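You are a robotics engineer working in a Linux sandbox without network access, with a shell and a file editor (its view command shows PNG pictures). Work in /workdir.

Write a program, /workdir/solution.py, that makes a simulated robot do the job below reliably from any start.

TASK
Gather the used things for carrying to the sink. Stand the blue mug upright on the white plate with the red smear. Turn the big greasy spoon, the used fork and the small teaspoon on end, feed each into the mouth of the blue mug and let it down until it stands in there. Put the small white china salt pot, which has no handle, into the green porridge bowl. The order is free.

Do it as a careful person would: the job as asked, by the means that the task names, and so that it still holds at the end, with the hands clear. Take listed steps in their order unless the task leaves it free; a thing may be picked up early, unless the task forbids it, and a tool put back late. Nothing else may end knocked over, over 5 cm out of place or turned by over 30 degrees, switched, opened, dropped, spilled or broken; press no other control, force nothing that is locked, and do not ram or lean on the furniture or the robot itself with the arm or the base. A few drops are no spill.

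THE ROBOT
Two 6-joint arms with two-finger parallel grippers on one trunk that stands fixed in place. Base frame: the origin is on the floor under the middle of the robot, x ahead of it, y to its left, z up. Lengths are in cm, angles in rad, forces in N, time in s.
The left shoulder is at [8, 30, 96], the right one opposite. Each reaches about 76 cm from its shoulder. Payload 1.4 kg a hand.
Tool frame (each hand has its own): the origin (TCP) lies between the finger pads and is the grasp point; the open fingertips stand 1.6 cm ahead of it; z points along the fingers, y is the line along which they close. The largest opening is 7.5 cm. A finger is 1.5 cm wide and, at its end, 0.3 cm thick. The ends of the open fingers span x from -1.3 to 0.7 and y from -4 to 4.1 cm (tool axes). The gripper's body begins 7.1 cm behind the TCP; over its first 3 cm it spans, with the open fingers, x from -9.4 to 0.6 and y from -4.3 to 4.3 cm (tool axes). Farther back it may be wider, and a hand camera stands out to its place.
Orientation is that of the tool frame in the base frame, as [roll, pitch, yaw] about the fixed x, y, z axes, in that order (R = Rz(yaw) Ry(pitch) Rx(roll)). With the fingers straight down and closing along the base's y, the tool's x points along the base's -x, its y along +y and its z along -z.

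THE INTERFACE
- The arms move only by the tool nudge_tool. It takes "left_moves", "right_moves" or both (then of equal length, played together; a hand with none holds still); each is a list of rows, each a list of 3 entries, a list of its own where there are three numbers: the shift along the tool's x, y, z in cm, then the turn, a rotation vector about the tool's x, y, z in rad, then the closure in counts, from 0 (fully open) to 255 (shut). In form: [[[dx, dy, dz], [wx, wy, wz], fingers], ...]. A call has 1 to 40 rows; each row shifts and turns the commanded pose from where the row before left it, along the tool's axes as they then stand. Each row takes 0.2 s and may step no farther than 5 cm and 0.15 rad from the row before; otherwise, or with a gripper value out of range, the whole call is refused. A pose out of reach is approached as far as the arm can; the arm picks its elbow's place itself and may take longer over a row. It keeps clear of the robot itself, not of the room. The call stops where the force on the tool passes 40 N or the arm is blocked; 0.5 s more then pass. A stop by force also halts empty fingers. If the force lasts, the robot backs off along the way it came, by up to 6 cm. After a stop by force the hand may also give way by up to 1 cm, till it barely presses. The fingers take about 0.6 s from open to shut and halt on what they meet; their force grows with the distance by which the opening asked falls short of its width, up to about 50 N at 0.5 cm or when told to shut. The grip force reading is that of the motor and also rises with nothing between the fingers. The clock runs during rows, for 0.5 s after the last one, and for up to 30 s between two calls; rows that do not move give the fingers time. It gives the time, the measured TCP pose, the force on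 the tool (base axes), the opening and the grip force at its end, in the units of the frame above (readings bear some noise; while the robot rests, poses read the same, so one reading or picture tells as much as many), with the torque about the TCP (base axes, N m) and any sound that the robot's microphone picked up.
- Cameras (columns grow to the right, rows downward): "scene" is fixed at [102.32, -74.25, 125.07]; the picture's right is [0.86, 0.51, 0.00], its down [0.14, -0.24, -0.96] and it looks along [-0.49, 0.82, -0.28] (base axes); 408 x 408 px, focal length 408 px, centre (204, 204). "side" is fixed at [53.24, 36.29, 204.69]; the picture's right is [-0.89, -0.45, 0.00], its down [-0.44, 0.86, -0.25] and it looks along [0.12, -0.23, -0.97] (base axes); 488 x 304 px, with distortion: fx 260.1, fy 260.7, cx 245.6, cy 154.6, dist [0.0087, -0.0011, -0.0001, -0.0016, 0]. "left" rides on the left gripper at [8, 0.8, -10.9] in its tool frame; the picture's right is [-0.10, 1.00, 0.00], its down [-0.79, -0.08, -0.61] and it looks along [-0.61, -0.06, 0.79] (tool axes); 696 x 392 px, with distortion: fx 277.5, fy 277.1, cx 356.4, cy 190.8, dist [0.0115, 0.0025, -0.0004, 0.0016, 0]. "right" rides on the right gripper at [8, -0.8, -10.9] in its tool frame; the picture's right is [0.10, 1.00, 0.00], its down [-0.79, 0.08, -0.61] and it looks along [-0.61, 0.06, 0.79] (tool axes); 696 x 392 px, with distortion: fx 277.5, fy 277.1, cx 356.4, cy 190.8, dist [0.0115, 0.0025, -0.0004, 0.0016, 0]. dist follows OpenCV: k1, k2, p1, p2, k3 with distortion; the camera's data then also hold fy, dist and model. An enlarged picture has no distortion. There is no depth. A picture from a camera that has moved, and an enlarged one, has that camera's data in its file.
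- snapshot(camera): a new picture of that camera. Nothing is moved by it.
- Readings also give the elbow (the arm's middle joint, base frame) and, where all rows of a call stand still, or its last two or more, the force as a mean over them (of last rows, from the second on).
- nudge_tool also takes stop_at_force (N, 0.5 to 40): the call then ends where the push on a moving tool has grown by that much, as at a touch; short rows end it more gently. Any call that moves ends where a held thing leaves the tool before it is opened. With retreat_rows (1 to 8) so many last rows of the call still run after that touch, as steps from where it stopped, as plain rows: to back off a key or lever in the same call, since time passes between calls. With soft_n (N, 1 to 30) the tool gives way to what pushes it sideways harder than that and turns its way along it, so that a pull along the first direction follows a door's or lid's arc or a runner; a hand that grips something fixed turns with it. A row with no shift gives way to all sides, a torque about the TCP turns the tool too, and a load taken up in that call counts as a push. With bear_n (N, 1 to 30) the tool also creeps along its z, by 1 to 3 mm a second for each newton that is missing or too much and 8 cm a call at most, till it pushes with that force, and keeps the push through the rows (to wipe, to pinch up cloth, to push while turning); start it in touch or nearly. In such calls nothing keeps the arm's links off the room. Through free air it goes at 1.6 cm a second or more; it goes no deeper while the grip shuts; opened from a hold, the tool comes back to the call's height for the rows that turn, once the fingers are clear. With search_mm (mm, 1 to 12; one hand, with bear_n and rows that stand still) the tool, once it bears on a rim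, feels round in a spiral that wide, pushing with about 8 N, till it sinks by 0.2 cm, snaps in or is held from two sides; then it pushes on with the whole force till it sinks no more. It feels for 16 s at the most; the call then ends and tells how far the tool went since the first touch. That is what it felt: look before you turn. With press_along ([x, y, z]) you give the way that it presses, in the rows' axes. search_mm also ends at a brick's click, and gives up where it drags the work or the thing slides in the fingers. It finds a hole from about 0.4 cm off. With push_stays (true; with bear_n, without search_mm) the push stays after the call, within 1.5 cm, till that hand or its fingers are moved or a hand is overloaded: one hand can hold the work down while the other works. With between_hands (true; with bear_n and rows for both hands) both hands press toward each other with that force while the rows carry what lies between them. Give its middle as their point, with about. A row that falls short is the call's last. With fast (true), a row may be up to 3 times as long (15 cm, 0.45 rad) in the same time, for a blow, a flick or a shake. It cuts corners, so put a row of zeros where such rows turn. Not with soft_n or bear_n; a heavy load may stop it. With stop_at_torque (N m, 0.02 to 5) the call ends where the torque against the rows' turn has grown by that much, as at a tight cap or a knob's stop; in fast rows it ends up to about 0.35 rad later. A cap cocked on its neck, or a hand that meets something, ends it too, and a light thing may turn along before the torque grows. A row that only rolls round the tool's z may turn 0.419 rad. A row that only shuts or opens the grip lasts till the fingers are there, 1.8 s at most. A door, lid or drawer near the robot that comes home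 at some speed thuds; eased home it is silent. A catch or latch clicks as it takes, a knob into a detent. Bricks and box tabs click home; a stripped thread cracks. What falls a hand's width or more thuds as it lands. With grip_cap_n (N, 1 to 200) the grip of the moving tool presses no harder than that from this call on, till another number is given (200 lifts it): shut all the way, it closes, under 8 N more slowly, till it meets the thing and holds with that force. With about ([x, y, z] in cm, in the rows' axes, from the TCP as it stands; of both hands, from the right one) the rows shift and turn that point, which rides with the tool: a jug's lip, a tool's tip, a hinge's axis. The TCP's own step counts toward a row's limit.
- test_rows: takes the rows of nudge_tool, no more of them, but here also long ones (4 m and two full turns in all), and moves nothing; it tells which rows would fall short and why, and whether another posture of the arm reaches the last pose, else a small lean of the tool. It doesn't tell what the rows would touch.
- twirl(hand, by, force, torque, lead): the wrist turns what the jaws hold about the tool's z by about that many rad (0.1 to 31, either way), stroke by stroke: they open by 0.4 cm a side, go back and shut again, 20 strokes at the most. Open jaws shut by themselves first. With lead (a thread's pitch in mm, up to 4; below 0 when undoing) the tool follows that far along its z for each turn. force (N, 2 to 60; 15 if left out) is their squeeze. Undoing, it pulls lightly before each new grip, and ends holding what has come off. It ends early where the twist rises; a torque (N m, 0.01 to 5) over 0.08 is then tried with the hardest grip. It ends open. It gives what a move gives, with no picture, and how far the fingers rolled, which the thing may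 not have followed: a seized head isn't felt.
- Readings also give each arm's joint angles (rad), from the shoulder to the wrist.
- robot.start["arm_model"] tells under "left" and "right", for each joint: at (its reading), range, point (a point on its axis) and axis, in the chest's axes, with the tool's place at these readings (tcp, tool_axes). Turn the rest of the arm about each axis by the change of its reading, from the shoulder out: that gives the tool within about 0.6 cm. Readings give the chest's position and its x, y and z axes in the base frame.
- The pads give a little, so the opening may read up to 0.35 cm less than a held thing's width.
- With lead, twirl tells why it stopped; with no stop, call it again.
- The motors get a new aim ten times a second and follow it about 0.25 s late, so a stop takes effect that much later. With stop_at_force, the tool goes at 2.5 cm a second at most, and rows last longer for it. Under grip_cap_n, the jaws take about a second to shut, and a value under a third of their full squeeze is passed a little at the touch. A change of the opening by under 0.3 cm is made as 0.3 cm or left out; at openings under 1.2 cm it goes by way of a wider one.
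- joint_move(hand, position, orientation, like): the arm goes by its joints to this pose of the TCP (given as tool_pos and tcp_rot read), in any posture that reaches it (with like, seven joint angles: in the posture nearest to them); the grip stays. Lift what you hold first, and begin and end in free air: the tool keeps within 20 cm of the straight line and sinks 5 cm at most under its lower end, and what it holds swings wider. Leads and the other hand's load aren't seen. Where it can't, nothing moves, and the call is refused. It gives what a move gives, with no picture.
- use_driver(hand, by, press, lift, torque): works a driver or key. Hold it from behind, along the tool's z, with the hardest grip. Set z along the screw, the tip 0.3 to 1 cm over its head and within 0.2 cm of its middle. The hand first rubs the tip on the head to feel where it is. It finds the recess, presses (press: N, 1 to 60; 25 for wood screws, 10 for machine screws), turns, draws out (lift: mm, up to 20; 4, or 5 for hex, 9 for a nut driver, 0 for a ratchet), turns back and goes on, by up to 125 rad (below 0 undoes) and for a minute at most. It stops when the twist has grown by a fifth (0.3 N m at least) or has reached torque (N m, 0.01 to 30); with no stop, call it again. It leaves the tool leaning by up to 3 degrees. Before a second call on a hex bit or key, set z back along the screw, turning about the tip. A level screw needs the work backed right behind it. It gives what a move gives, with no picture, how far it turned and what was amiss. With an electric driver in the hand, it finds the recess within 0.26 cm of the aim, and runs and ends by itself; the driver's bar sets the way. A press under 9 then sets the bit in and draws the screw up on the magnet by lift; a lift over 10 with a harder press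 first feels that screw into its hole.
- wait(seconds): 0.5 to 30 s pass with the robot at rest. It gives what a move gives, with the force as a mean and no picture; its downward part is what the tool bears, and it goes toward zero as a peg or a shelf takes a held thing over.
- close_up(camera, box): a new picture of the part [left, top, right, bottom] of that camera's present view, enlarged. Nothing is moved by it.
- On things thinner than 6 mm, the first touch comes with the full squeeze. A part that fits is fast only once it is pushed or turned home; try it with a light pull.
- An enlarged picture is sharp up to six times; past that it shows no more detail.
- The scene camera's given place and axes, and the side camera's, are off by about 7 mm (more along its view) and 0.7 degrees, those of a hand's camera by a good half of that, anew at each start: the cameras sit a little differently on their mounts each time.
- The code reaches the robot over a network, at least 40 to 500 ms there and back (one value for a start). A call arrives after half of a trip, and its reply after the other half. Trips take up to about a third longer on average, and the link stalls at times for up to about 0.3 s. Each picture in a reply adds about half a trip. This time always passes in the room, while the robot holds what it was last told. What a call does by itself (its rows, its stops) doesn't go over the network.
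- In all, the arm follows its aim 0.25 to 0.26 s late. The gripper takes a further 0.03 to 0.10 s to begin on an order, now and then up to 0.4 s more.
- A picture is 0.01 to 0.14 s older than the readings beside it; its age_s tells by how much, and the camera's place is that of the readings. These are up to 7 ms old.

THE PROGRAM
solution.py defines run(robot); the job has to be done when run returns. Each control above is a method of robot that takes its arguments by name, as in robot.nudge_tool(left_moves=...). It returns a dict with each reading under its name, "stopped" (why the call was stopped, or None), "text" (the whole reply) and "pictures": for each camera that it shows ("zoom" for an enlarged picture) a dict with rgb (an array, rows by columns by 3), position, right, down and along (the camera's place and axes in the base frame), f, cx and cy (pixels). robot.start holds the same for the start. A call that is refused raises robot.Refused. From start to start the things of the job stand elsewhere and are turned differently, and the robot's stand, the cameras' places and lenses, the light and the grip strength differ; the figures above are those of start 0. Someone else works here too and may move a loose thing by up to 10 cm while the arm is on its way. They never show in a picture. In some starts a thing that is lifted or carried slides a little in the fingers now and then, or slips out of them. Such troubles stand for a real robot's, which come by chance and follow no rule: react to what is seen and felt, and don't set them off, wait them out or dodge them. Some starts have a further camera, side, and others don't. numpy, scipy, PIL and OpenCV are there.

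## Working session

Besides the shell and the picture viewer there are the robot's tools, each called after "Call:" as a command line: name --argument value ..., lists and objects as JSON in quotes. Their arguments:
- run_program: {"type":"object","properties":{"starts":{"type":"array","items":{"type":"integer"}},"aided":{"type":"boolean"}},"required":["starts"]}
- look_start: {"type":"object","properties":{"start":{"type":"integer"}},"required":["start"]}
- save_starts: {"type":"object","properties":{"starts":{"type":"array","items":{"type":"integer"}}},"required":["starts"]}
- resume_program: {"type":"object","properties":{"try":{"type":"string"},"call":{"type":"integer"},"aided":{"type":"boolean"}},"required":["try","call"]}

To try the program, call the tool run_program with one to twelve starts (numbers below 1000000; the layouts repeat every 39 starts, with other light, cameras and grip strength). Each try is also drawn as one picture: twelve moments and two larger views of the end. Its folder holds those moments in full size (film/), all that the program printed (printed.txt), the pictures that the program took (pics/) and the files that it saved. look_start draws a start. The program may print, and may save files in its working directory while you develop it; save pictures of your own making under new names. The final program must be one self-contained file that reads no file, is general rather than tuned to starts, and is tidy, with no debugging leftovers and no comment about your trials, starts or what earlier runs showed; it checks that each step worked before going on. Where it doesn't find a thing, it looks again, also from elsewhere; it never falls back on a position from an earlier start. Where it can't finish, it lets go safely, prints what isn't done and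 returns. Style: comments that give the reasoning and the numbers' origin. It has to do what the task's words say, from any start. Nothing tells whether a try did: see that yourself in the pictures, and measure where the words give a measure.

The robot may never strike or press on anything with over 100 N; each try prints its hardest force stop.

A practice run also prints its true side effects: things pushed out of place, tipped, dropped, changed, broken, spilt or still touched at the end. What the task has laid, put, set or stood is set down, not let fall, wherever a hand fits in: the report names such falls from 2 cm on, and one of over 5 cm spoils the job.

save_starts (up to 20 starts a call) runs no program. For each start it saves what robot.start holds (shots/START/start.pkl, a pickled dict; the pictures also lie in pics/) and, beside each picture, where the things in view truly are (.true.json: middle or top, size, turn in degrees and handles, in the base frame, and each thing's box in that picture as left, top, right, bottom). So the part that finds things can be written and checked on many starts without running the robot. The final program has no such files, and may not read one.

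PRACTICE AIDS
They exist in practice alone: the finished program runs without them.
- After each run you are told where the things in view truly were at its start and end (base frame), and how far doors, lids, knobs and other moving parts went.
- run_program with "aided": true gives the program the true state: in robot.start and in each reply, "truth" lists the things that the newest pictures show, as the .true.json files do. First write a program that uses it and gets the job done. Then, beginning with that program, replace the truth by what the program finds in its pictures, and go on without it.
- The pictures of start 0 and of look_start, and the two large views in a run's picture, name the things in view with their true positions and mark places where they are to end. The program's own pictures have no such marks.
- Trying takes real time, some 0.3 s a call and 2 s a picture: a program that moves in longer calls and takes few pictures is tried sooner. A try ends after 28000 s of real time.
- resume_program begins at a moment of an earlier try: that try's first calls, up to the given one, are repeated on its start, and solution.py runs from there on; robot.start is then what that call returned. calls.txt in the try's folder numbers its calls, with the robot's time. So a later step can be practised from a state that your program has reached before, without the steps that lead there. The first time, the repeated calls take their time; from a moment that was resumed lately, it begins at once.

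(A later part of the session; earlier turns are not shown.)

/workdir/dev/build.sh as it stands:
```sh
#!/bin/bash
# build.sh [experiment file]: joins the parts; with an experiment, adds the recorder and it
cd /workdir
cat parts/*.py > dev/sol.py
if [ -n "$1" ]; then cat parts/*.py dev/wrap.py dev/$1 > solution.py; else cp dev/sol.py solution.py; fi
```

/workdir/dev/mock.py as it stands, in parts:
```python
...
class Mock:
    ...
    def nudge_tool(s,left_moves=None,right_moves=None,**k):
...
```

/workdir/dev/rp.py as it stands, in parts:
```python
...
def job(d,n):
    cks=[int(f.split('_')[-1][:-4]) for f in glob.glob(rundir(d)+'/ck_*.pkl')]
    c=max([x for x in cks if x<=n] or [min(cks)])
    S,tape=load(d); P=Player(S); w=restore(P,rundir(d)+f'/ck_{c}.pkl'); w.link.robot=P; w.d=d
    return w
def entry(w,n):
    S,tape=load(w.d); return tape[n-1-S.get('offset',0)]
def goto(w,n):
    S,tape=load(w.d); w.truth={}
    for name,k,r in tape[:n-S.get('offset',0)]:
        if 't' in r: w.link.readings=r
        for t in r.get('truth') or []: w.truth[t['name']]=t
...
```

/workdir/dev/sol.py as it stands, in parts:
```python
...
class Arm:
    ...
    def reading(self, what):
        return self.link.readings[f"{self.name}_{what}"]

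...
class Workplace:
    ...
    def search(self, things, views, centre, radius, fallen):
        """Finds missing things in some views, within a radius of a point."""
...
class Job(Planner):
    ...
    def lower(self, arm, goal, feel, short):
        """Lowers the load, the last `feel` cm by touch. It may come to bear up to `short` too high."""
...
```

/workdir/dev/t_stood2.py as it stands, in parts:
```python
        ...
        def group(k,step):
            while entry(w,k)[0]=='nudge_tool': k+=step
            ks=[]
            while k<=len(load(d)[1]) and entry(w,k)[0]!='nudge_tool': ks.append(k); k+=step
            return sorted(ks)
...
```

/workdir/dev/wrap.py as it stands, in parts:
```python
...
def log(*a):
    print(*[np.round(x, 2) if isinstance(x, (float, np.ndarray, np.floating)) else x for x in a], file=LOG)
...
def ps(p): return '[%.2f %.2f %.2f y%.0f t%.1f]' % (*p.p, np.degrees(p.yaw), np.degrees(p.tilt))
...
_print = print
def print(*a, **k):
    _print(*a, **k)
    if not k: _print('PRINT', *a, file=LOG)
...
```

```bash
cd /workdir/dev; cat > tr.py <<'E'
"""tr.py run thing from to arm: truth and readings per call"""
from rp import *
d,name,a,b,an=sys.argv[1:6]; a,b=int(a),int(b); w=job(d,a); arm=[x for x in w.arms if x.name==an][0]
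last=None
for n in range(a,b+1):
    goto(w,n); nm,k,r=entry(w,n); t=[t for t in r.get('truth') or [] if t['name']==name]
    rows=k.get(an+'_moves')
    if nm=='nudge_tool' and not rows: continue
    print(n,nm[:5],k.get('camera',''),len(rows) if rows else '',ps(arm.pose),'gap %.2f gf %.0f'%(arm.gap,arm.reading('grip_force')),np.array(arm.reading('contact_force')).round(), (t[0]['centre'],t[0]['yaw'],t[0]['tilt']) if t else '', r.get('stopped') or '')
E
python3 tr.py 017_start42 'used mug' 77 97 right;python3 tr.py 017_start42 'used mug' 120 132 right; python3 tr.py 017_start81 'used mug' 92 112 right;python3 tr.py 017_start81 'used mug' 138 163 right
```

```text
77 nudge  7 [71.93 -17.49 98.37 y-170 t110.3] gap 7.49 gf 0 [-5. -2.  1.] ([79.9, -17.4, 94.7], -17.0, 0) 
78 close scene  [71.93 -17.49 98.37 y-170 t110.3] gap 7.49 gf 0 [-5. -2.  1.] ([79.9, -17.4, 94.7], -17.0, 0) 
79 close left  [71.93 -17.49 98.37 y-170 t110.3] gap 7.49 gf 0 [-5. -2.  1.] ([79.9, -17.4, 94.7], -17.0, 0) 
80 close right  [71.93 -17.49 98.37 y-170 t110.3] gap 7.49 gf 0 [-5. -2.  1.] ([79.9, -17.4, 94.7], -17.0, 0) 
81 nudge  2 [71.95 -17.76 97.42 y-170 t111.3] gap 7.49 gf 0 [-6. -1. -1.] ([79.9, -17.4, 94.7], -17.0, 0) 
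82 nudge  2 [72.13 -17.74 97.75 y-170 t110.6] gap 7.49 gf 0 [3. 2. 0.] ([79.9, -17.4, 94.7], -17.0, 0) 
83 nudge  2 [72.04 -17.91 97.55 y-170 t111.1] gap 7.49 gf 0 [5. 2. 1.] ([79.9, -17.4, 94.7], -17.0, 0) 
84 nudge  2 [72.01 -17.87 97.56 y-170 t111.1] gap 7.49 gf 0 [5. 0. 0.] ([79.9, -17.4, 94.7], -17.0, 0) 
85 nudge  2 [71.89 -18.00 97.72 y-170 t111.5] gap 7.49 gf 0 [-1.  0. -3.] ([79.9, -17.4, 94.7], -17.0, 0) 
86 nudge  2 [72.16 -17.93 98.34 y-169 t109.9] gap 7.49 gf 0 [ 3.  1. -2.] ([79.9, -17.4, 94.7], -17.0, 0) 
87 nudge  2 [71.86 -17.80 97.92 y-169 t111.1] gap 7.49 gf 0 [4. 0. 0.] ([79.9, -17.4, 94.7], -17.0, 0) 
88 nudge  6 [74.32 -17.35 98.70 y-170 t109.3] gap 7.49 gf 0 [-4. -2.  0.] ([79.9, -17.4, 94.7], -17.0, 0) 
89 nudge  3 [74.39 -17.39 97.69 y-169 t109.9] gap 7.49 gf 0 [-0. -1.  2.] ([79.9, -17.4, 94.7], -17.0, 0) 
90 nudge  2 [73.93 -17.57 96.13 y-170 t112.0] gap 7.49 gf 0 [-5. -1. -0.] ([79.9, -17.4, 94.7], -17.0, 0) 
91 nudge  3 [74.30 -17.48 97.08 y-169 t110.6] gap 7.49 gf 0 [-3. -1. -1.] ([79.9, -17.4, 94.7], -17.0, 0) 
92 nudge  3 [75.74 -17.21 97.69 y-169 t109.5] gap 7.49 gf 0 [-11.  -1.  -1.] ([80.3, -17.3, 94.8], -15.0, 0) 
93 nudge  3 [75.97 -17.04 97.73 y-169 t109.0] gap 7.49 gf 0 [-2. -0.  3.] ([80.5, -17.3, 94.8], -15.0, 2) 
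94 nudge  3 [75.65 -17.20 96.51 y-170 t110.8] gap 7.49 gf 0 [-3. -0.  2.] ([80.6, -17.3, 94.7], -15.0, 0) 
95 nudge  2 [75.37 -17.22 95.14 y-170 t112.8] gap 0.00 gf 45 [-3. -1.  0.] ([81.4, -16.8, 94.7], -73.0, 0) 
96 nudge  2 [75.33 -17.24 94.55 y-169 t113.4] gap 7.49 gf 0 [-0. -0.  1.] ([81.4, -16.8, 94.7], -73.0, 0) 
97 nudge  7 [71.75 -17.90 95.34 y-170 t114.0] gap 7.49 gf 0 [8. 1. 0.] ([81.4, -16.8, 94.7], -73.0, 0) 
120 nudge  2 [74.37 -15.53 99.11 y-171 t100.4] gap 7.49 gf 0 [ 4.  1. -1.] ([81.4, -16.8, 94.7], -73.0, 0) 
121 close scene  [74.37 -15.53 99.11 y-171 t100.4] gap 7.49 gf 0 [ 4.  1. -1.] ([81.4, -16.8, 94.7], -73.0, 0) 
122 close left  [74.37 -15.53 99.11 y-171 t100.4] gap 7.49 gf 0 [ 4.  1. -1.] ([81.4, -16.8, 94.7], -73.0, 0) 
123 close right  [74.37 -15.53 99.11 y-171 t100.4] gap 7.49 gf 0 [ 4.  1. -1.] ([81.4, -16.8, 94.7], -73.0, 0) 
124 nudge  2 [74.31 -15.70 99.46 y-171 t100.0] gap 7.49 gf 0 [8. 2. 1.] ([81.4, -16.8, 94.7], -73.0, 0) 
125 nudge  2 [74.24 -15.75 99.20 y-171 t100.4] gap 7.49 gf 0 [ 6.  2. -0.] ([81.4, -16.8, 94.7], -73.0, 0) 
126 nudge  6 [76.37 -15.35 99.89 y-171 t99.5] gap 7.49 gf 0 [-8. -1. -0.] ([81.4, -16.8, 94.7], -73.0, 0) 
127 nudge  3 [76.50 -15.50 98.61 y-171 t100.8] gap 7.49 gf 0 [-6. -1. -0.] ([81.4, -16.8, 94.7], -73.0, 0) 
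128 nudge  3 [78.07 -15.47 98.56 y-172 t100.1] gap 7.49 gf 0 [-11.  -1.  -2.] ([81.8, -16.9, 94.7], -69.0, 0) 
129 nudge  2 [78.14 -15.37 98.58 y-172 t100.3] gap 7.49 gf 0 [-9. -1.  0.] ([81.8, -16.9, 94.7], -69.0, 0) 
130 nudge  2 [78.14 -15.31 98.52 y-172 t100.3] gap 7.49 gf 0 [-10.  -3.   1.] ([81.8, -16.8, 94.7], -69.0, 0) 
131 nudge  2 [78.28 -15.22 98.72 y-171 t99.7] gap 0.00 gf 44 [-2.  0.  1.] ([84.6, -16.0, 94.7], -67.0, 0) 
132 nudge  2 [78.19 -15.15 98.35 y-171 t100.1] gap 7.49 gf 0 [-6. -2. -0.] ([84.6, -16.0, 94.7], -67.0, 0) 
92 close left  [72.26 -18.29 98.42 y-171 t109.0] gap 7.51 gf 0 [0. 0. 1.] ([79.9, -17.4, 94.7], -17.0, 0) 
93 close right  [72.26 -18.29 98.42 y-171 t109.0] gap 7.51 gf 0 [0. 0. 1.] ([79.9, -17.4, 94.7], -17.0, 0) 
94 nudge  2 [72.02 -18.33 97.67 y-171 t110.1] gap 7.51 gf 0 [-4. -1. -1.] ([79.9, -17.4, 94.7], -17.0, 0) 
95 nudge  2 [72.01 -18.27 97.78 y-170 t109.9] gap 7.51 gf 0 [-4.  0. -1.] ([79.9, -17.4, 94.7], -17.0, 0) 
96 nudge  2 [72.13 -18.19 98.02 y-171 t109.3] gap 7.51 gf 0 [7. 1. 0.] ([79.9, -17.4, 94.7], -17.0, 0) 
97 nudge  2 [71.96 -18.24 97.89 y-171 t109.8] gap 7.51 gf 0 [ 5.  1. -0.] ([79.9, -17.4, 94.7], -17.0, 0) 
98 nudge  2 [71.95 -18.26 97.93 y-171 t109.9] gap 7.51 gf 0 [-1.  0. -2.] ([79.9, -17.4, 94.7], -17.0, 0) 
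99 nudge  2 [72.05 -18.21 98.31 y-171 t109.3] gap 7.51 gf 0 [ 0. -0. -2.] ([79.9, -17.4, 94.7], -17.0, 0) 
100 nudge  6 [74.08 -17.89 98.80 y-171 t108.3] gap 7.51 gf 0 [-8. -1. -1.] ([79.9, -17.4, 94.7], -17.0, 0) 
101 nudge  3 [74.37 -18.00 97.94 y-171 t109.0] gap 7.51 gf 0 [-2.  1.  1.] ([79.9, -17.4, 94.7], -17.0, 0) 
102 nudge  2 [74.25 -17.86 97.53 y-170 t109.4] gap 7.51 gf 0 [-0.  0.  2.] ([79.9, -17.4, 94.7], -17.0, 0) 
103 nudge  3 [75.54 -17.69 96.52 y-171 t110.2] gap 7.51 gf 0 [-11.  -2.  -1.] ([80.4, -17.4, 94.8], -18.0, 0) 
104 nudge  2 [75.75 -17.71 96.65 y-171 t109.8] gap 7.51 gf 0 [-9. -1. -1.] ([80.5, -17.3, 94.8], -18.0, 2) 
105 nudge  2 [75.74 -17.75 96.62 y-171 t109.8] gap 7.51 gf 0 [4. 1. 1.] ([80.5, -17.3, 94.8], -18.0, 0) 
106 nudge  2 [75.78 -17.68 96.65 y-171 t109.5] gap 7.51 gf 0 [6. 1. 0.] ([80.6, -17.3, 94.8], -18.0, 1) 
107 nudge  2 [75.73 -17.72 96.61 y-171 t109.4] gap 7.51 gf 0 [8. 1. 1.] ([80.6, -17.3, 94.7], -18.0, 0) 
108 nudge  2 [75.72 -17.69 96.67 y-171 t109.4] gap 7.51 gf 0 [-5. -1. -2.] ([80.6, -17.3, 94.7], -18.0, 0) 
109 nudge  2 [75.71 -17.65 97.49 y-171 t109.4] gap 7.51 gf 0 [-5.  0.  0.] ([80.6, -17.3, 94.8], -18.0, 1) 
110 nudge  2 [75.82 -17.66 97.51 y-171 t109.0] gap 7.51 gf 0 [3. 0. 1.] ([80.6, -17.3, 94.8], -18.0, 1) 
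111 nudge  2 [75.78 -17.65 97.20 y-171 t109.0] gap 0.00 gf 29 [-7. -0. -2.] ([82.9, -16.9, 95.0], -23.0, 13) 
112 nudge  2 [75.76 -17.65 97.20 y-171 t109.0] gap 7.51 gf 0 [0. 1. 0.] ([81.9, -16.6, 94.7], -40.0, 0) 
138 close left  [74.38 -16.61 99.16 y-169 t100.2] gap 7.51 gf 0 [-7. -1. -0.] ([81.9, -16.6, 94.7], -40.0, 0) 
139 close right  [74.38 -16.61 99.16 y-169 t100.2] gap 7.51 gf 0 [-7. -1. -0.] ([81.9, -16.6, 94.7], -40.0, 0) 
140 nudge  2 [74.07 -16.61 98.40 y-171 t101.6] gap 7.51 gf 0 [ 3.  0. -1.] ([81.9, -16.6, 94.7], -40.0, 0) 
141 nudge  2 [74.12 -16.50 98.74 y-169 t101.2] gap 7.51 gf 0 [ 3.  1. -2.] ([81.9, -16.6, 94.7], -40.0, 0) 
142 nudge  2 [74.19 -16.46 99.34 y-171 t100.5] gap 7.51 gf 0 [ 2.  1. -3.] ([81.9, -16.6, 94.7], -40.0, 0) 
143 nudge  6 [76.40 -16.18 100.55 y-171 t99.1] gap 7.51 gf 0 [-9. -2. -1.] ([81.9, -16.6, 94.7], -40.0, 0) 
144 nudge  3 [76.54 -16.26 99.14 y-171 t100.5] gap 7.51 gf 0 [-3. -1.  0.] ([81.9, -16.6, 94.7], -40.0, 0) 
145 nudge  3 [78.01 -16.10 98.99 y-170 t100.1] gap 7.51 gf 0 [-10.  -2.  -0.] ([82.5, -16.4, 94.8], -34.0, 2) 
146 nudge  2 [78.00 -15.90 98.95 y-170 t100.5] gap 7.51 gf 0 [-9. -1. -0.] ([82.5, -16.4, 94.8], -34.0, 2) 
147 nudge  2 [78.04 -15.91 98.95 y-170 t100.3] gap 7.51 gf 0 [-1.  0.  3.] ([82.6, -16.4, 94.8], -34.0, 2) 
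148 nudge  2 [78.10 -15.93 98.98 y-170 t100.0] gap 7.51 gf 0 [2. 0. 2.] ([82.6, -16.3, 94.8], -34.0, 2) 
149 nudge  2 [78.15 -15.92 98.99 y-172 t99.5] gap 7.51 gf 0 [8. 2. 4.] ([82.6, -16.3, 94.8], -34.0, 3) 
150 nudge  2 [78.08 -15.94 98.88 y-171 t100.2] gap 7.51 gf 0 [-9. -1.  2.] ([82.6, -16.3, 94.8], -34.0, 2) 
151 nudge  2 [78.06 -15.92 98.83 y-171 t100.2] gap 7.51 gf 0 [-9. -3.  2.] ([82.6, -16.3, 94.8], -34.0, 2) 
152 nudge  2 [78.07 -15.93 98.85 y-171 t100.2] gap 7.40 gf 53 [-6. -1.  1.] ([82.6, -16.3, 94.8], -34.0, 2) 
153 nudge  3 [77.93 -15.95 98.90 y-170 t101.9] gap 7.36 gf 52 [-14.  -4.  -1.] ([82.6, -16.4, 94.8], -33.0, 1) 
154 nudge  3 [77.91 -15.92 99.01 y-170 t101.9] gap 7.36 gf 52 [-6. -1. -1.] ([82.6, -16.4, 94.8], -33.0, 1) 
155 nudge  3 [78.06 -15.90 98.95 y-171 t101.2] gap 7.36 gf 52 [-1. -0. -0.] ([82.7, -16.3, 94.8], -33.0, 0) 
156 nudge  3 [77.93 -15.91 99.12 y-171 t101.7] gap 7.36 gf 52 [10.  1.  0.] ([82.6, -16.3, 94.8], -33.0, 0) 
157 nudge  2 [77.93 -15.93 99.10 y-171 t101.6] gap 7.36 gf 51 [ 7.  2. -1.] ([82.7, -16.3, 94.8], -33.0, 0) 
158 nudge  2 [77.92 -15.97 99.19 y-171 t101.2] gap 7.36 gf 51 [12.  2. -2.] ([82.6, -16.3, 94.8], -33.0, 0) 
159 nudge  2 [77.77 -15.97 99.36 y-171 t101.9] gap 7.36 gf 52 [ 6.  1. -2.] ([82.4, -16.3, 94.9], -33.0, 1) 
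160 nudge  2 [77.91 -15.94 99.34 y-171 t101.4] gap 7.36 gf 52 [-10.  -2.  -4.] ([82.6, -16.3, 95.0], -33.0, 0) 
161 nudge  19 [67.41 -16.37 99.05 y-170 t99.8] gap 7.36 gf 51 [ 6.  1. -3.] ([72.2, -16.7, 94.9], -32.0, 1) 
162 nudge  9 [67.63 -16.27 98.76 y-171 t97.2] gap 7.33 gf 50 [ 0. -1.  1.] ([72.4, -16.6, 94.8], -32.0, 0) 
163 nudge  2 [67.94 -16.24 99.78 y-174 t94.8] gap 7.51 gf 0 [-0. -1. -1.] ([72.4, -16.6, 94.8], -32.0, 0) 
```

```bash
cd /workdir; grep -h END runs/017_*/log.txt | tr '\n' ';'; echo; dev/lg 017_start116 1 400 'withdraw\|recover' | sed -n '/plan_grasp(salt/,$p' | head -36; cd dev; python3 tr.py 017_start116 'china salt pot' 60 80 right | cut -c1-170
```

```text
END 279 calls 1220.04 s real 115.04 s cpu;END 287 calls 1542.96 s real 110.11 s cpu;END 661 calls 5226.18 s real 277.42 s cpu;END 473 calls 2253.62 s real 172.22 s cpu;END 154 calls 1039.71 s real 108.95 s cpu;END 284 calls 1342.34 s real 95.49 s cpu;END 331 calls 1658.47 s real 141.22 s cpu;END 324 calls 1474.96 s real 98.58 s cpu;END 378 calls 1763.02 s real 136.17 s cpu;END 414 calls 1848.5 s real 144.21 s cpu;END 405 calls 2034.75 s real 149.15 s cpu;END 423 calls 1974.39 s real 158.5 s cpu;
37-37 plan_grasp(salt pot) -> (right [61.94 -4.66 96.45 y172 t114.6]) 
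 presence salt pot [62.75 -4.85 90.20 y0 t0.0] 0.58 sc:0.41 si:0.72 le:0.62 ERR [-0.8 -0.8 0.2] y-179.0 t0
 44-44 settle off [-0.13 0.06 0.07] 0.5
 presence salt pot [62.73 -4.70 90.32 y0 t0.0] 0.56 sc:0.40 si:0.69 le:0.47 ri:0.61 ERR [-0.8 -0.6 0.3] y-179.0 t0
 48-50 settle off [0.08 0.03 0.01] 0.4
 51-51 settle off [-0.12 0.06 -0.06] 0.2
 52-52 settle off [-0.03 0.07 0.12] 0.4
 37-53 take_hold(right salt pot BellyHold [61.94 -4.66 96.45 y172 t114.6]) 
 54-56 settle off [ 0.02 0.11 -0.15] 0.2
 presence salt pot [62.92 -4.60 93.16 y-0 t1.1] 0.46 sc:0.33 si:0.83 le:0.54 ri:0.39 ERR [-0.8 -0.7 0.5] y-180.0 t2
 60-60 measure_load grasp p[ 5.81 -0.16 3.58] r[ -7. -113. 4.] gap 6.14
 60-60 plan_homing(right) 3.77 [79.67 -26.08 91.76 y20 t11.3] [78.34 -26.29 100.76 y20 t11.3]) 
 !! 62 stopped in row 7 (right hand): the held thing left the tool; the commanded pose is now the measured one ['stopped in row 7 (right hand): the held thing left the tool; the commanded pose is now 
60 put_in(right) SETBACK the right arm was stopped: stopped in row 7 (right hand): the held thing left the tool; the commanded pose is now the measured one
PRINT Setback: the right arm was stopped: stopped in row 7 (right hand): the held thing left the tool; the commanded pose is now the measured one.
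 presence salt pot [68.74 -9.32 92.99 y22 t77.1] 0.76 ERR [-0.7 -0.6 0.3] y132.0 t79
67-80 seek(salt pot) 
80-80 plan_grasp(salt pot) 
PRINT Setback: no hand gets at the salt pot.
 presence salt pot [68.78 -9.32 93.40 y19 t83.5] 0.72 ERR [-0.5 -0.7 0.3] y132.0 t79
80-92 seek(salt pot) 
92-92 plan_grasp(salt pot) 
PRINT Setback: no hand gets at the salt pot.
 presence salt pot [68.77 -9.35 93.13 y21 t79.1] 0.73 ERR [-0.6 -0.7 0.3] y132.0 t79
92-104 seek(salt pot) 
104-104 plan_grasp(salt pot) 
PRINT Setback: no hand gets at the salt pot.
 presence salt pot [68.88 -9.30 93.09 y20 t82.2] 0.71 ERR [-0.5 -0.6 0.1] y132.0 t79
104-116 seek(salt pot) 
116-116 plan_grasp(salt pot) 
PRINT Setback: no hand gets at the salt pot.
 presence salt pot [68.91 -9.35 93.26 y22 t80.6] 0.8 ERR [-0.5 -0.6 0.4] y132.0 t79
116-128 seek(salt pot) 
128-128 plan_grasp(salt pot) 
PRINT Setback: no hand gets at the salt pot.
 presence salt pot [68.82 -9.25 93.08 y22 t76.4] 0.74 ERR [-0.6 -0.5 0.4] y132.0 t79
60 snaps right  [62.09 -4.37 99.93 y172 t114.4] gap 6.14 gf 60 [ 2.  1. -3.] ([63.8, -3.9, 96.4], -180.0, 2) 
62 nudge  15 [68.12 -14.89 105.45 y-179 t106.3] gap 0.00 gf 45 [-0. -0.  1.] ([72.8, -7.4, 93.5], 132.0, 79) stopped in row 7 (right hand): the held thing left the tool; 
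63 nudge  2 [68.11 -14.88 105.46 y-179 t106.3] gap 0.00 gf 45 [-0. -0. -0.] ([72.8, -7.4, 93.5], 132.0, 79) 
64 nudge  2 [68.11 -14.87 105.46 y-179 t106.3] gap 7.49 gf 0 [-0.  1. -0.] ([72.8, -7.4, 93.5], 132.0, 79) 
65 nudge  8 [64.56 -14.92 108.17 y-178 t106.4] gap 7.49 gf 0 [6. 1. 2.] ([72.8, -7.4, 93.5], 132.0, 79) 
67 nudge  20 [20.94 -40.49 110.10 y147 t146.5] gap 7.49 gf 0 [2. 1. 2.] ([72.8, -7.4, 93.5], 132.0, 79) 
68 close scene  [20.94 -40.49 110.10 y147 t146.5] gap 7.49 gf 0 [2. 1. 2.] ([72.8, -7.4, 93.5], 132.0, 79) 
69 close side  [20.94 -40.49 110.10 y147 t146.5] gap 7.49 gf 0 [2. 1. 2.] ([72.8, -7.4, 93.5], 132.0, 79) 
70 close side  [20.94 -40.49 110.10 y147 t146.5] gap 7.49 gf 0 [2. 1. 2.] ([72.8, -7.4, 93.5], 132.0, 79) 
72 snaps left  [20.93 -40.50 110.08 y147 t146.5] gap 7.49 gf 0 [ 0. -0.  2.] ([72.8, -7.4, 93.5], 132.0, 79) 
74 snaps left  [20.92 -40.49 110.07 y147 t146.6] gap 7.49 gf 0 [1. 0. 2.] ([72.8, -7.4, 93.5], 132.0, 79) 
76 nudge  20 [61.93 -6.98 112.38 y98 t112.4] gap 7.49 gf 0 [-5. -1. -2.] ([72.8, -7.4, 93.5], 132.0, 79) 
77 snaps right  [61.93 -6.98 112.38 y98 t112.4] gap 7.49 gf 0 [-5. -1. -2.] ([72.8, -7.4, 93.5], 132.0, 79) 
78 nudge  31 [62.59 -15.50 111.97 y-91 t118.3] gap 7.49 gf 0 [-4. -3. -2.] ([72.8, -7.4, 93.5], 132.0, 79) 
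79 snaps right  [62.59 -15.50 111.97 y-91 t118.3] gap 7.49 gf 0 [-4. -3. -2.] ([72.8, -7.4, 93.5], 132.0, 79) 
80 nudge  22 [21.42 -40.61 110.05 y147 t146.1] gap 7.49 gf 0 [ 2. -0.  2.] ([72.8, -7.4, 93.5], 132.0, 79) 
```

```bash
cd /workdir; dev/lg 017_start90 1 500 'withdraw\|recover\|settle\|!!' | sed -n '/plan_grasp(salt/,$p' | grep -v presence | cut -c1-170; ls runs/017_start90 runs/017_start90/film
```

```text
46-46 plan_grasp(salt pot) -> (left [10.67 57.19 95.52 y-141 t123.5]) 
 46-63 take_hold(left salt pot BellyHold [10.67 57.19 95.52 y-141 t123.5]) 
 69-69 measure_load grasp p[4. 0.05 3.87] r[ 43. -118. -22.] gap 6.72
 69-69 plan_homing(left) 1.06 [26.78 84.75 90.89 y29 t1.8] [26.74 84.70 99.89 y29 t1.8]) 
 76-76 measure_load grasp p[4.21 0.09 3.77] r[ 43. -118. -23.] gap 6.72
 76-76 plan_homing(left) 1.02 [26.84 84.57 90.89 y29 t1.8] [26.80 84.52 99.89 y29 t1.8]) 
 82-83 touch_down(1 2.00) at [26.79 83.93 96.51 y-111 t124.4] gap 6.72
 76-83 lower(left [26.84 84.57 90.89 y29 t1.8] 2.00 1.50) gap 6.72
BROUGHT salt pot True t 161.7 TRUE [26.2, 84.3, 94.5] y50.0 t0
90-90 plan_grasp(blue mug) -> (left [69.66 46.99 99.34 y-157 t113.9]) 
 90-109 take_hold(left blue mug RimHold [69.66 46.99 99.34 y-157 t113.9]) 
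 115-115 measure_load grasp p[ 8.68 -3.63 4.35] r[ 99. -75. -64.] gap 0.56
 115-115 plan_homing(left) 0.54 [41.03 47.66 90.71 y-102 t0.1] [40.99 47.69 95.01 y-102 t0.1]) 
 122-122 measure_load grasp p[ 8.64 -3.68 4.57] r[ 99. -76. -63.] gap 0.56
 122-122 plan_homing(left) 0.55 [40.73 47.95 90.71 y-102 t0.1] [40.68 47.98 95.01 y-102 t0.1]) 
 125-126 touch_down(3 2.00) at [40.14 51.88 100.27 y-177 t112.5] gap 0.56
 123-126 lower(left [40.73 47.95 90.71 y-102 t0.1] 2.00 1.50) gap 0.56
BROUGHT blue mug True t 217.2 TRUE [40.6, 45.7, 95.4] y-88.0 t0
133-133 plan_grasp(fork) -> (left [16.43 68.62 91.72 y-32 t175.0]) 
 149-150 touch_down(2 1.80) at [16.10 68.94 91.67 y-32 t174.3] gap 0.84
 133-150 take_hold(left fork HandleHold [16.43 68.62 91.72 y-32 t175.0]) 
 156-156 measure_load grasp p[3.18 0.1 2.68] r[168. 2. -6.] gap 0.84
 156-156 plan_homing(left) 0.73 [42.77 51.16 100.48 y-132 t78.1] [42.77 51.16 112.28 y-132 t78.1]) 
156 put_in(left) SETBACK the left arm was stopped: stopped in row 11 (left hand): the held thing left the tool; the commanded pose is now the measured one
PRINT Setback: the left arm was stopped: stopped in row 11 (left hand): the held thing left the tool; the commanded pose is now the measured one.
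163-175 seek(fork) 
175-175 plan_grasp(fork) -> (left [24.95 72.46 91.69 y-59 t157.6]) 
 190-191 touch_down(2 1.80) at [24.66 72.29 91.71 y-60 t157.4] gap 0.80
 175-191 take_hold(left fork HandleHold [24.95 72.46 91.69 y-59 t157.6]) 
 197-197 measure_load grasp p[3.4 0.16 0.68] r[169. 2. -33.] gap 0.80
 197-197 plan_homing(left) 1.37 [43.29 51.58 100.10 y-126 t72.9] [43.29 51.58 111.90 y-126 t72.9]) 
 203-203 measure_load grasp p[3.35 0.02 0.4 ] r[-174. 2. 32.] gap 0.80
 203-203 plan_homing(left) 1.91 [43.34 51.18 100.10 y-126 t72.9] [43.34 51.18 111.90 y-126 t72.9]) 
 207-208 touch_down(1 7.00) at [43.37 50.44 105.18 y101 t86.0] gap 0.80
 208-209 touch_down(2 1.77) at [43.49 50.41 102.91 y95 t85.6] gap 0.80
 205-209 lower(left [43.34 51.18 100.10 y-126 t72.9] 7.00 3.50) gap 0.80
 in mug 0.22 before 0.04 ERR [ 1.9 -0.3 0.6] y-125.0 t61
BROUGHT fork True t 366.0 TRUE [42.0, 49.7, 99.4] y-125.0 t61
215-215 plan_grasp(big spoon) -> (left [47.18 31.44 91.64 y-139 t166.6]) 
 229-230 touch_down(2 1.80) at [47.48 31.63 91.69 y-139 t165.9] gap 0.90
 215-230 take_hold(left big spoon HandleHold [47.18 31.44 91.64 y-139 t166.6]) 
 236-236 measure_load grasp p[-3.11 -0.03 2.71] r[ -1. -163. -5.] gap 0.90
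 236-236 plan_homing(left) 1.10 [42.32 48.67 100.60 y-127 t88.0] [42.32 48.67 112.40 y-127 t88.0]) 
236 put_in(left) SETBACK the left arm was stopped: stopped in row 5 (left hand): the held thing left the tool; the commanded pose is now the measured one
PRINT Setback: the left arm was stopped: stopped in row 5 (left hand): the held thing left the tool; the commanded pose is now the measured one.
243-257 seek(big spoon) 
257-257 plan_grasp(big spoon) -> (left [47.53 28.10 91.65 y-135 t155.8]) 
 271-272 touch_down(2 1.80) at [47.42 28.20 91.68 y-135 t155.7] gap 0.88
 257-272 take_hold(left big spoon HandleHold [47.53 28.10 91.65 y-135 t155.8]) 
 278-278 measure_load grasp p[-2.65 0.06 3.17] r[ -1. -155. -3.] gap 0.88
 278-278 plan_homing(left) 1.02 [42.08 49.21 100.44 y-128 t80.3] [42.08 49.21 112.24 y-128 t80.3]) 
278 put_in(left) SETBACK the left arm was stopped: stopped in row 8 (left hand): the held thing left the tool; the commanded pose is now the measured one
PRINT Setback: the left arm was stopped: stopped in row 8 (left hand): the held thing left the tool; the commanded pose is now the measured one.
285-299 seek(big spoon) 
299-299 plan_grasp(big spoon) -> (left [42.19 28.04 91.65 y-154 t161.3]) 
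 315-316 touch_down(2 1.80) at [42.08 27.59 91.68 y-154 t160.7] gap 0.92
 299-316 take_hold(left big spoon HandleHold [42.19 28.04 91.65 y-154 t161.3]) 
 322-322 measure_load grasp p[-4.05 -0.62 3.15] r[ -2. -153. -42.] gap 0.92
 322-322 plan_homing(left) 0.88 [41.72 49.45 100.48 y-123 t83.1] [41.72 49.45 112.28 y-123 t83.1]) 
 328-328 measure_load grasp p[-3.99 -0.56 2.87] r[ -2. -157. -41.] gap 0.92
 328-328 plan_homing(left) 1.00 [41.83 49.78 100.48 y-123 t83.1] [41.83 49.78 112.28 y-123 t83.1]) 
 333-333 measure_load grasp p[-3.84 -0.95 2.69] r[ -1. -151. -56.] gap 0.92
 333-333 plan_homing(left) 1.04 [41.33 50.10 100.47 y-123 t84.8] [41.33 50.10 112.27 y-123 t84.8]) 
 335-336 touch_down(1 7.00) at [42.30 49.57 106.35 y87 t119.3] gap 0.16
 336-337 touch_down(2 1.20) at [42.32 49.57 106.30 y88 t118.7] gap 0.16
 334-337 lower(left [41.33 50.10 100.47 y-123 t84.8] 7.00 3.50) gap 0.16
 in mug 0.46 before 0.05 ERR [ 0.7 -0.1 -0.9] y-101.0 t104
BROUGHT big spoon True t 608.7 TRUE [40.2, 50.3, 99.9] y-101.0 t104
344-344 plan_grasp(teaspoon) -> (left [60.02 19.25 91.58 y118 t138.8]) 
 360-361 touch_down(2 1.80) at [60.06 19.27 91.74 y118 t137.9] gap 0.46
 344-361 take_hold(left teaspoon HandleHold [60.02 19.25 91.58 y118 t138.8]) 
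 367-367 measure_load grasp p[ 0.4 -0.1 1.91] r[-163. 5. 63.] gap 0.46
 367-367 plan_homing(left) 383.13 [44.44 47.96 97.29 y-151 t64.5] [44.44 47.96 109.09 y-151 t64.5]) 
 367-367 plan_rest(left) -> [44.10 23.98 90.00 y145 t0.0] 
 370-371 touch_down(1 2.50) at [43.16 24.35 91.71 y138 t136.8] gap 0.46
 369-371 lower(left [44.10 23.98 90.00 y145 t0.0] 2.50 2.50) gap 0.46
 367-377 lay_aside(left) 
BROUGHT teaspoon False t 657.5 TRUE [43.4, 23.6, 90.7] y143.0 t5
377-377 plan_grasp(teaspoon) -> (left [47.17 21.83 91.63 y143 t170.9]) 
 392-393 touch_down(2 1.80) at [46.76 21.56 91.75 y143 t170.9] gap 0.70
 377-393 take_hold(left teaspoon HandleHold [47.17 21.83 91.63 y143 t170.9]) 
 399-399 measure_load grasp p[ 3.63 -0.18 1.46] r[-174. 2. 14.] gap 0.70
 399-399 plan_homing(left) 1.04 [41.81 48.68 97.78 y-125 t72.4] [41.81 48.68 109.58 y-125 t72.4]) 
 405-405 measure_load grasp p[3.54 0.1 1.34] r[179. 1. -10.] gap 0.70
 405-405 plan_homing(left) 1.64 [41.87 49.07 97.78 y-125 t72.4] [41.87 49.07 109.58 y-125 t72.4]) 
 407-408 touch_down(1 7.00) at [41.61 48.40 103.79 y-116 t100.3] gap 0.70
 408-409 touch_down(2 2.28) at [41.70 48.46 103.46 y-109 t99.2] gap 0.70
 406-409 lower(left [41.87 49.07 97.78 y-125 t72.4] 7.00 3.50) gap 0.70
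 in mug 0.44 before 0.37 ERR [ 1.3 1.4 -2.7] y-123.0 t62
BROUGHT teaspoon True t 708.4 TRUE [40.8, 47.7, 100.6] y-123.0 t62
415-423 finish() 
END 423 calls 1974.39 s real 158.5 s cpu
runs/017_start90:
calls.txt
ck_133.pkl
ck_163.pkl
ck_215.pkl
ck_243.pkl
ck_285.pkl
ck_344.pkl
ck_377.pkl
ck_46.pkl
ck_90.pkl
film
film.png
log.txt
pics
printed.txt
solution.py
tape.pkl

runs/017_start90/film:
00_0s.png
01_18s.png
02_43s.png
03_75s.png
04_126s.png
05_166s.png
06_210s.png
07_265s.png
08_348s.png
09_461s.png
10_586s.png
11_718s.png
```

View /workdir/runs/017_start90/film.png

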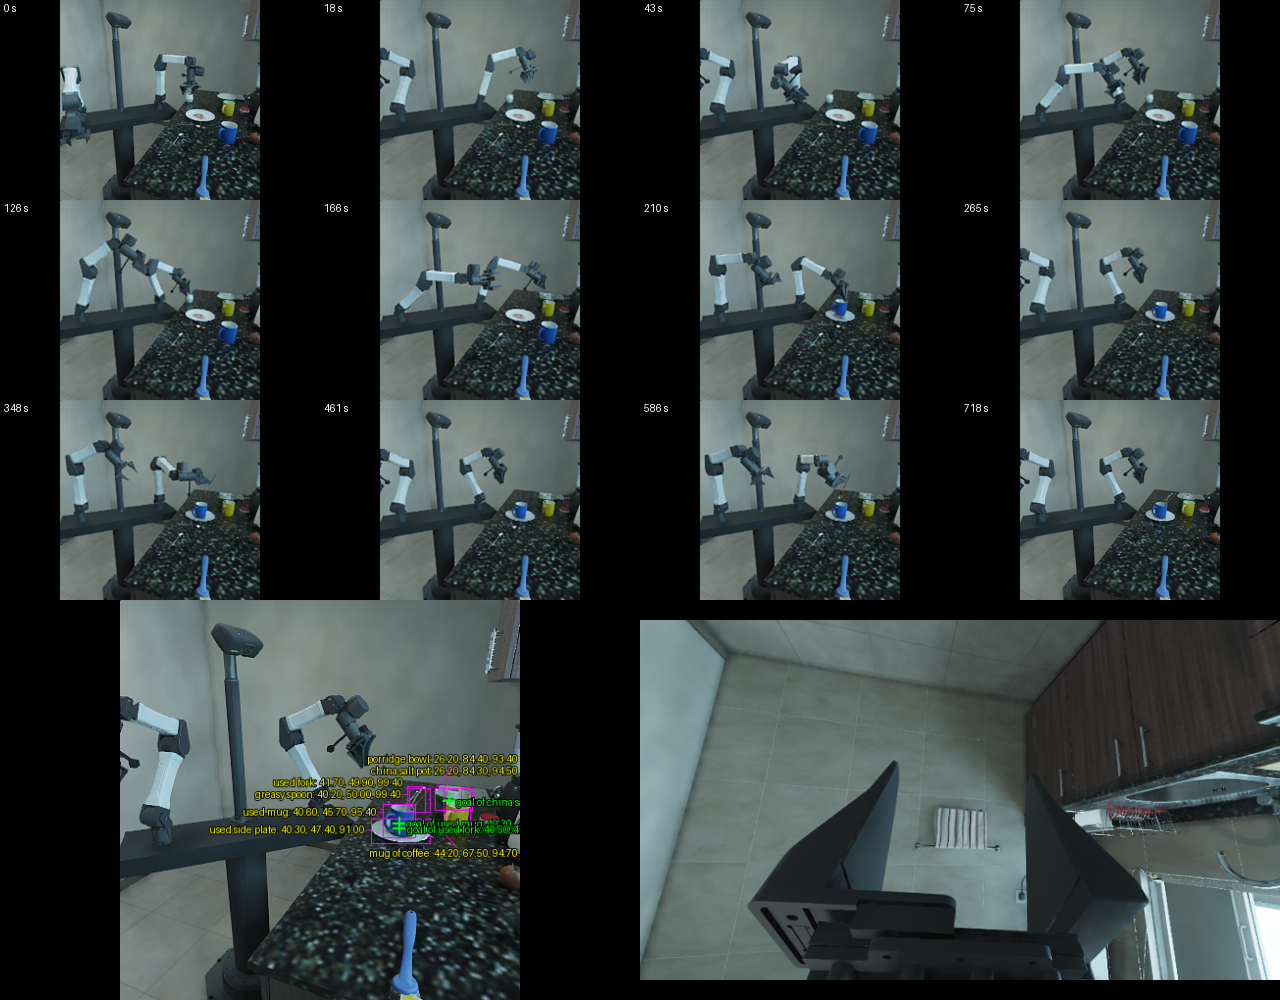

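```bash
cd /workdir/dev; python3 tr.py 017_start90 teaspoon 405 415 left | cut -c1-150; cat > t_short.py <<'E'
import glob,re
for f in sorted(glob.glob('/workdir/runs/01[2467]_*/log.txt')):
    L=open(f).read().split('\n'); out=[]
    for i,l in enumerate(L):
        if ' lower(' in l and '7.00 3.50' in l:
            td=[re.search(r'touch_down\((\d) ([\d.]+)',x) for x in L[max(i-3,0):i]]; td=[m.group(2) for m in td if m]
            br=next((x for x in L[i:] if x.startswith('BROUGHT') or 'SETBACK' in x),'')
            m=re.search(r'BROUGHT (\w+).*\[.*, ([\d.]+)\]',br)
            out.append('%s %s %s'%(m.group(1)[:3] if m else 'SETB', td[1] if len(td)>1 else '-', m.group(2) if m else ''))
    print(f.split('/')[-2],' | '.join(out))
E
python3 t_short.py
```

```text
405 close right  [41.35 47.77 113.38 y-135 t98.8] gap 0.70 gf 57 [2. 0. 1.] ([40.6, 47.3, 110.2], -128.0, 72) 
406 nudge  6 [41.53 48.58 113.16 y-121 t100.7] gap 0.70 gf 57 [ 2. -1. -2.] ([40.9, 48.0, 110.0], -123.0, 71) 
407 nudge  8 [41.41 48.54 108.70 y-120 t100.7] gap 0.70 gf 57 [ 2. -1.  2.] ([40.8, 47.9, 105.5], -123.0, 71) 
408 nudge  27 [41.61 48.40 103.79 y-116 t100.3] gap 0.70 gf 57 [-0.  0.  4.] ([40.7, 47.6, 100.9], -123.0, 65) 
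409 nudge  11 [41.70 48.46 103.46 y-109 t99.2] gap 0.70 gf 57 [1. 0. 3.] ([40.7, 47.6, 100.6], -122.0, 64) 
410 nudge  2 [41.61 48.50 102.93 y-113 t99.7] gap 2.80 gf 0 [ 0. -1.  3.] ([40.8, 47.6, 100.6], -123.0, 62) 
411 nudge  7 [39.62 46.01 103.71 y-121 t101.5] gap 2.80 gf 0 [ 1.  1. -2.] ([40.8, 47.7, 100.6], -123.0, 62) 
412 nudge  8 [36.40 45.43 112.23 y-40 t90.3] gap 2.80 gf 0 [ 1.  0. -2.] ([40.8, 47.7, 100.6], -123.0, 62) 
413 close scene  [36.40 45.43 112.23 y-40 t90.3] gap 2.80 gf 0 [ 1.  0. -2.] ([40.8, 47.7, 100.6], -123.0, 62) 
414 close side  [36.40 45.43 112.23 y-40 t90.3] gap 2.80 gf 0 [ 1.  0. -2.] ([40.8, 47.7, 100.6], -123.0, 62) 
415 close right  [36.40 45.43 112.23 y-40 t90.3] gap 2.80 gf 0 [ 1.  0. -2.] ([40.8, 47.7, 100.6], -123.0, 62) 
012_start41 
012_start49 
012_start50 
012_start51 
012_start61 
012_start77 
014_start0 for - 99.4 | big 1.42 99.2 | tea 1.56 98.2
014_start10 for 0.76 99.4 | big 1.74 99.2 | tea - 97.6
014_start38 for - 99.4 | big 0.84 99.2 | tea 1.39 97.7
016_start100 for - 99.4
016_start107 
016_start108 for 1.40 99.4 | big 0.99 99.2 | tea 0.91 97.5
016_start110 for - 99.4 | big 0.67 99.2 | tea 1.18 97.5
016_start114 for 1.19 99.5 | big 1.63 99.1 | tea 0.65 97.7
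016_start81 
016_start84 for - 99.4 | big 0.84 99.2 | tea 1.43 97.7
016_start88 for 0.81 99.4 | big 1.09 99.2 | tea - 97.7
016_start89 for 0.68 99.4 | big 1.57 99.2 | tea 0.76 97.7
016_start90 for - 99.4 | big 0.66 99.2 | tea 2.29 97.5
016_start91 for - 99.4 | big 0.66 99.1 | tea 1.29 97.7
016_start95 for - 99.4 | big 1.49 99.2 | tea 0.99 97.6
017_start100 for - 99.5 | big 0.66 99.2 | tea 0.84 97.6
017_start107 for - 99.4 | big - 99.4 | tea 0.77 97.6
017_start116 for 2.15 99.4 | big 1.78 99.3 | tea 1.63 97.7
017_start39 for 1.69 99.4 | big 2.00 99.1 | tea - 97.5
017_start42 
017_start46 for 1.76 99.4 | big 1.41 99.3 | tea 0.82 97.7
017_start57 for - 99.4 | big 1.62 99.5 | tea 1.12 97.6
017_start69 for 1.08 99.4 | big 0.53 99.1 | tea - 97.6
017_start75 for 1.41 99.4 | big 1.34 99.1 | tea 0.87 97.7
017_start81 for - 99.5 | big 1.31 99.1 | tea 1.43 98.2
017_start88 for - 99.4 | big 1.30 99.5 | SETB - 
017_start90 for 1.77 99.4 | big 1.20 99.9 | tea 2.28 100.6
```

```bash
cd /workdir/dev; cat > t_short.py <<'E'
import glob,re
out={}
for f in sorted(glob.glob('/workdir/runs/01[46789]_*/log.txt')):
    L=open(f).read().split('\n')
    for i,l in enumerate(L):
        if ' lower(' in l and '7.00 ' in l:
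            td=[re.search(r'touch_down\((\d) ([\d.]+)\) at \[\S+ \S+ (\S+)',x) for x in L[max(i-3,0):i]]; td=[(float(m.group(2)),float(m.group(3))) for m in td if m]
            br=next((x for x in L[i:] if x.startswith('BROUGHT') or 'SETBACK' in x),'')
            m=re.search(r'BROUGHT (\w+).*\[.*, ([\d.]+)\]',br)
            if m and len(td)>1: out.setdefault(m.group(1),[]).append((round(td[1][0]-td[0][1]+td[1][1],1),float(m.group(2))))
for k,v in out.items(): print(k,sorted(v))
E
python3 t_short.py; cd ..; dev/lg 017_start88 1 500 'withdraw\|recover\|settle\|!!' | sed -n '/plan_grasp(fork/,$p' | cut -c1-170 | grep -A14 -B3 PRINT | grep -v measure_load | tail -42
```

```text
big [(0.2, 99.1), (0.2, 99.1), (0.4, 99.1), (0.4, 99.2), (0.5, 99.1), (0.5, 99.1), (0.5, 99.2), (0.6, 99.2), (0.6, 99.2), (0.6, 99.2), (0.6, 99.2), (0.6, 99.2), (0.8, 99.2), (0.9, 99.1), (1.0, 99.2), (1.0, 99.2), (1.1, 99.3), (1.2, 99.5), (1.2, 99.9), (1.4, 99.5), (1.5, 99.2), (1.8, 99.3)]
teaspoon [(-0.2, 98.2), (0.2, 97.6), (0.2, 97.6), (0.4, 97.6), (0.4, 97.6), (0.4, 97.7), (0.4, 97.7), (0.5, 97.5), (0.5, 97.7), (0.6, 97.7), (0.6, 98.2), (0.7, 97.5), (0.8, 97.7), (0.9, 97.7), (1.0, 97.7), (1.1, 97.5), (1.2, 97.7), (1.9, 100.6)]
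fork [(-0.9, 99.4), (-0.5, 99.4), (-0.5, 99.4), (-0.5, 99.5), (-0.2, 99.4), (-0.1, 99.4), (-0.1, 99.4), (-0.0, 99.4), (0.0, 99.4), (0.1, 99.4), (0.3, 99.4)]
 357 touch_down(1 7.00) SETBACK the right arm was stopped: stopped in row 27 (right hand): the held thing left the tool; the commanded pose is now the measured one
 354 lower(right [49.30 7.41 98.01 y-169 t77.4] 7.00 3.50) SETBACK the right arm was stopped: stopped in row 27 (right hand): the held thing left the tool; the commanded 
344 put_in(right) SETBACK the right arm was stopped: stopped in row 27 (right hand): the held thing left the tool; the commanded pose is now the measured one
PRINT Setback: the right arm was stopped: stopped in row 27 (right hand): the held thing left the tool; the commanded pose is now the measured one.
 in mug 0.32 before 0.00 ERR [ 2. -1.7 -0.2] y-179.0 t64
364-400 seek(teaspoon) 
BROUGHT teaspoon True t 900.4 TRUE [48.2, 8.7, 97.4] y-179.0 t64
 presence salt pot [71.41 40.45 91.30 y-7 t0.0] 0.51 sc:0.26 si:0.63 le:0.52 ERR [ 1.4 -0.5 0.5] y-64.0 t0
 presence blue mug [48.68 6.88 90.14 y138 t0.0] 0.51 sc:0.48 si:0.54 ERR [ 1.2 -0.2 -0.5] y140.0 t0
400-405 finish() 
END 405 calls 2034.75 s real 149.15 s cpu
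```

```bash
cd /workdir; grep -n -e '^13[01]\b' -e '^ *13[01]\b' runs/017_start42/calls.txt | cut -c1-200; cat > dev/exp8.py <<'E'
def run(robot):
    def show(tag, r):
        t = [t for t in r['truth'] if t['name'] == 'used mug']
        _print(tag, np.round(r['right_tool_pos'], 2), 'gap', r['right_finger_gap'], 'gf', r['right_grip_force'], t and (t[0]['centre'], t[0]['yaw'], t[0]['tilt']), r.get('stopped'))
    Z = [0, 0, 0]
    show('start', robot.start)
    show('close', robot.nudge_tool(right_moves=[[Z, Z, 255]] * 2, grip_cap_n=CAP))
    show('wait', robot.nudge_tool(right_moves=[[Z, Z, 255]] * 8))
    for k in range(4):
        show('pull', robot.nudge_tool(right_moves=[[[0.04, 0, -0.4], Z, 255]] * 6))
CAP = 5
E
dev/build.sh exp8.py
```

```text
130:130 296.9 s nudge_tool
131:131 298.9 s nudge_tool
```

Call:
resume_program --try "017_start42" --call 130 --aided true

```text
start 42: the program ran to its end; ended at 309 s after 6 calls; force stops 0; side effects: none; picture: runs/018_start42/film.png
truly, at the start (base frame, cm): used mug middle [79.9, -17.4, 94.7], turned -17.0 degrees; used side plate middle [57.0, 15.0, 91.0], turned -90.0 degrees; greasy spoon middle [46.0, -6.0, 90.9], turned 162.0 degrees; mug dirty top [78.2, -16.9, 90.7], turned -17.0 degrees; teaspoon middle [46.6, -19.6, 90.7], turned -129.0 degrees; used fork middle [52.8, 34.7, 91.1], turned 170.0 degrees; china salt pot middle [45.2, 56.4, 93.7], turned 28.0 degrees; porridge bowl middle [73.1, 45.5, 93.4], turned 76.0 degrees; top drawer middle [62.5, -26.6, 77.4], slid to 0.0 (shut 0.0, open 42.0); dish brush middle [67.2, -40.0, 92.0], turned -86.0 degrees; second drawer middle [62.4, -26.6, 60.9], slid to 0.0 (shut 0.0, open 42.0); right crockery cupboard door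 middle [42.7, 21.5, 49.0], turned to 0.0 degrees (shut 0.0, open 90.0); mug of coffee middle [74.0, 26.5, 94.7], turned -120.0 degrees
truly, at the end (base frame, cm): used mug middle [82.1, -16.6, 94.7], turned -72.0 degrees; used side plate middle [57.0, 15.0, 91.0], turned -90.0 degrees; greasy spoon middle [46.0, -6.0, 90.9], turned 162.0 degrees; mug dirty top [81.6, -14.9, 90.7], turned -72.0 degrees; teaspoon middle [46.6, -19.6, 90.7], turned -129.0 degrees; used fork middle [52.8, 34.7, 91.1], turned 170.0 degrees; china salt pot middle [72.8, 45.5, 94.5], turned -50.0 degrees; porridge bowl middle [73.1, 45.5, 93.4], turned 76.0 degrees; tomato middle [89.4, -5.2, 92.6]; top drawer middle [62.5, -26.6, 77.4], slid to 0.0 (shut 0.0, open 42.0); dish brush middle [67.2, -40.0, 92.0], turned -86.0 degrees; furred glass middle [94.0, -28.0, 94.6], turned -90.0 degrees; kettle switch middle [88.3, 8.3, 93.8], turned to 0.0 degrees (shut 0.0, open 14.0); water jug middle [103.0, -14.0, 100.5], turned -70.0 degrees; sink stopper middle [98.5, -38.5, 91.3], turned -90.0 degrees; second drawer middle [62.4, -26.6, 60.9], slid to 0.0 (shut 0.0, open 42.0)
truly, parts that move: top drawer slides from 0 (shut) to 420 (open) mm: 0 at the start, 0 to 0 on the way, 0 at the end; second drawer slides from 0 (shut) to 420 (open) mm: 0 at the start, 0 to 0 on the way, 0 at the end; right crockery cupboard door turns from 0 (shut) to 90 (open) degrees: 0 at the start, 0 to 0 on the way, 0 at the end; kitchen scale tare button slides from 0 (shut) to 2 (open) mm: -0 at the start, -0 to -0 on the way, -0 at the end; dial turns from 0 (shut) to 355 (open) degrees: 0 at the start, 0 to 0 on the way, 0 at the end; blender speed dial turns from 0 (shut) to 120 (open) degrees: 0 at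 the start, 0 to 0 on the way, 0 at the end; kettle switch turns from 0 (shut) to 14 (open) degrees: 0 at the start, 0 to 0 on the way, 0 at the end; spray bottle trigger turns from 0 (shut) to 20 (open) degrees: -0 at the start, -0 to -0 on the way, -0 at the end
start [ 78.3  -15.76  98.7 ] gap 7.49 gf 0.9 ([81.8, -16.8, 94.7], -69.0, 0) None
close [ 78.33 -15.73  98.75] gap 7.17 gf 5.2 ([81.9, -16.7, 94.8], -70.0, 1) None
wait [ 78.33 -15.73  98.74] gap 7.17 gf 5.0 ([81.9, -16.7, 94.8], -70.0, 1) None
pull [ 76.94 -15.69  97.89] gap 5.53 gf 1.5 ([81.9, -16.6, 94.8], -71.0, 0) stopped in row 5 (right hand): the held thing left the tool; the commanded pose is now the measured one
pull [ 74.8  -16.13  98.09] gap 2.55 gf 0.1 ([82.1, -16.6, 94.7], -72.0, 0) None
pull [ 72.46 -16.6   97.9 ] gap 0.0 gf 19.3 ([82.1, -16.6, 94.7], -72.0, 0) None
pull [ 69.99 -17.21  97.67] gap 0.0 gf 18.8 ([82.1, -16.6, 94.7], -72.0, 0) None
```

```bash
cd /workdir; cat > dev/exp8.py <<'E'
def run(robot):
    def show(tag, r):
        t = [t for t in r['truth'] if t['name'] == 'used mug']
        _print(tag, np.round(r['right_tool_pos'], 2), 'gap', r['right_finger_gap'], 'gf', r['right_grip_force'], t and (t[0]['centre'], t[0]['yaw'], t[0]['tilt']), r.get('stopped'))
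        return r
    Z = [0, 0, 0]
    show('start', robot.start)
    for k in range(5):
        r = show('close', robot.nudge_tool(right_moves=[[Z, Z, 255]] * 2, grip_cap_n=5))
        if r['right_finger_gap'] > 7.42: break
        show('advance', robot.nudge_tool(right_moves=[[Z, Z, 0], [[-0.04, 0, 0.25], Z, 0], [[-0.04, 0, 0.25], Z, 0]]))
    show('firm', robot.nudge_tool(right_moves=[[Z, Z, 255]] * 2, grip_cap_n=20))
    for k in range(4):
        show('pull', robot.nudge_tool(right_moves=[[[0.04, 0, -0.4], Z, 255]] * 6))
E
dev/build.sh exp8.py
```

```text
(no output)
```

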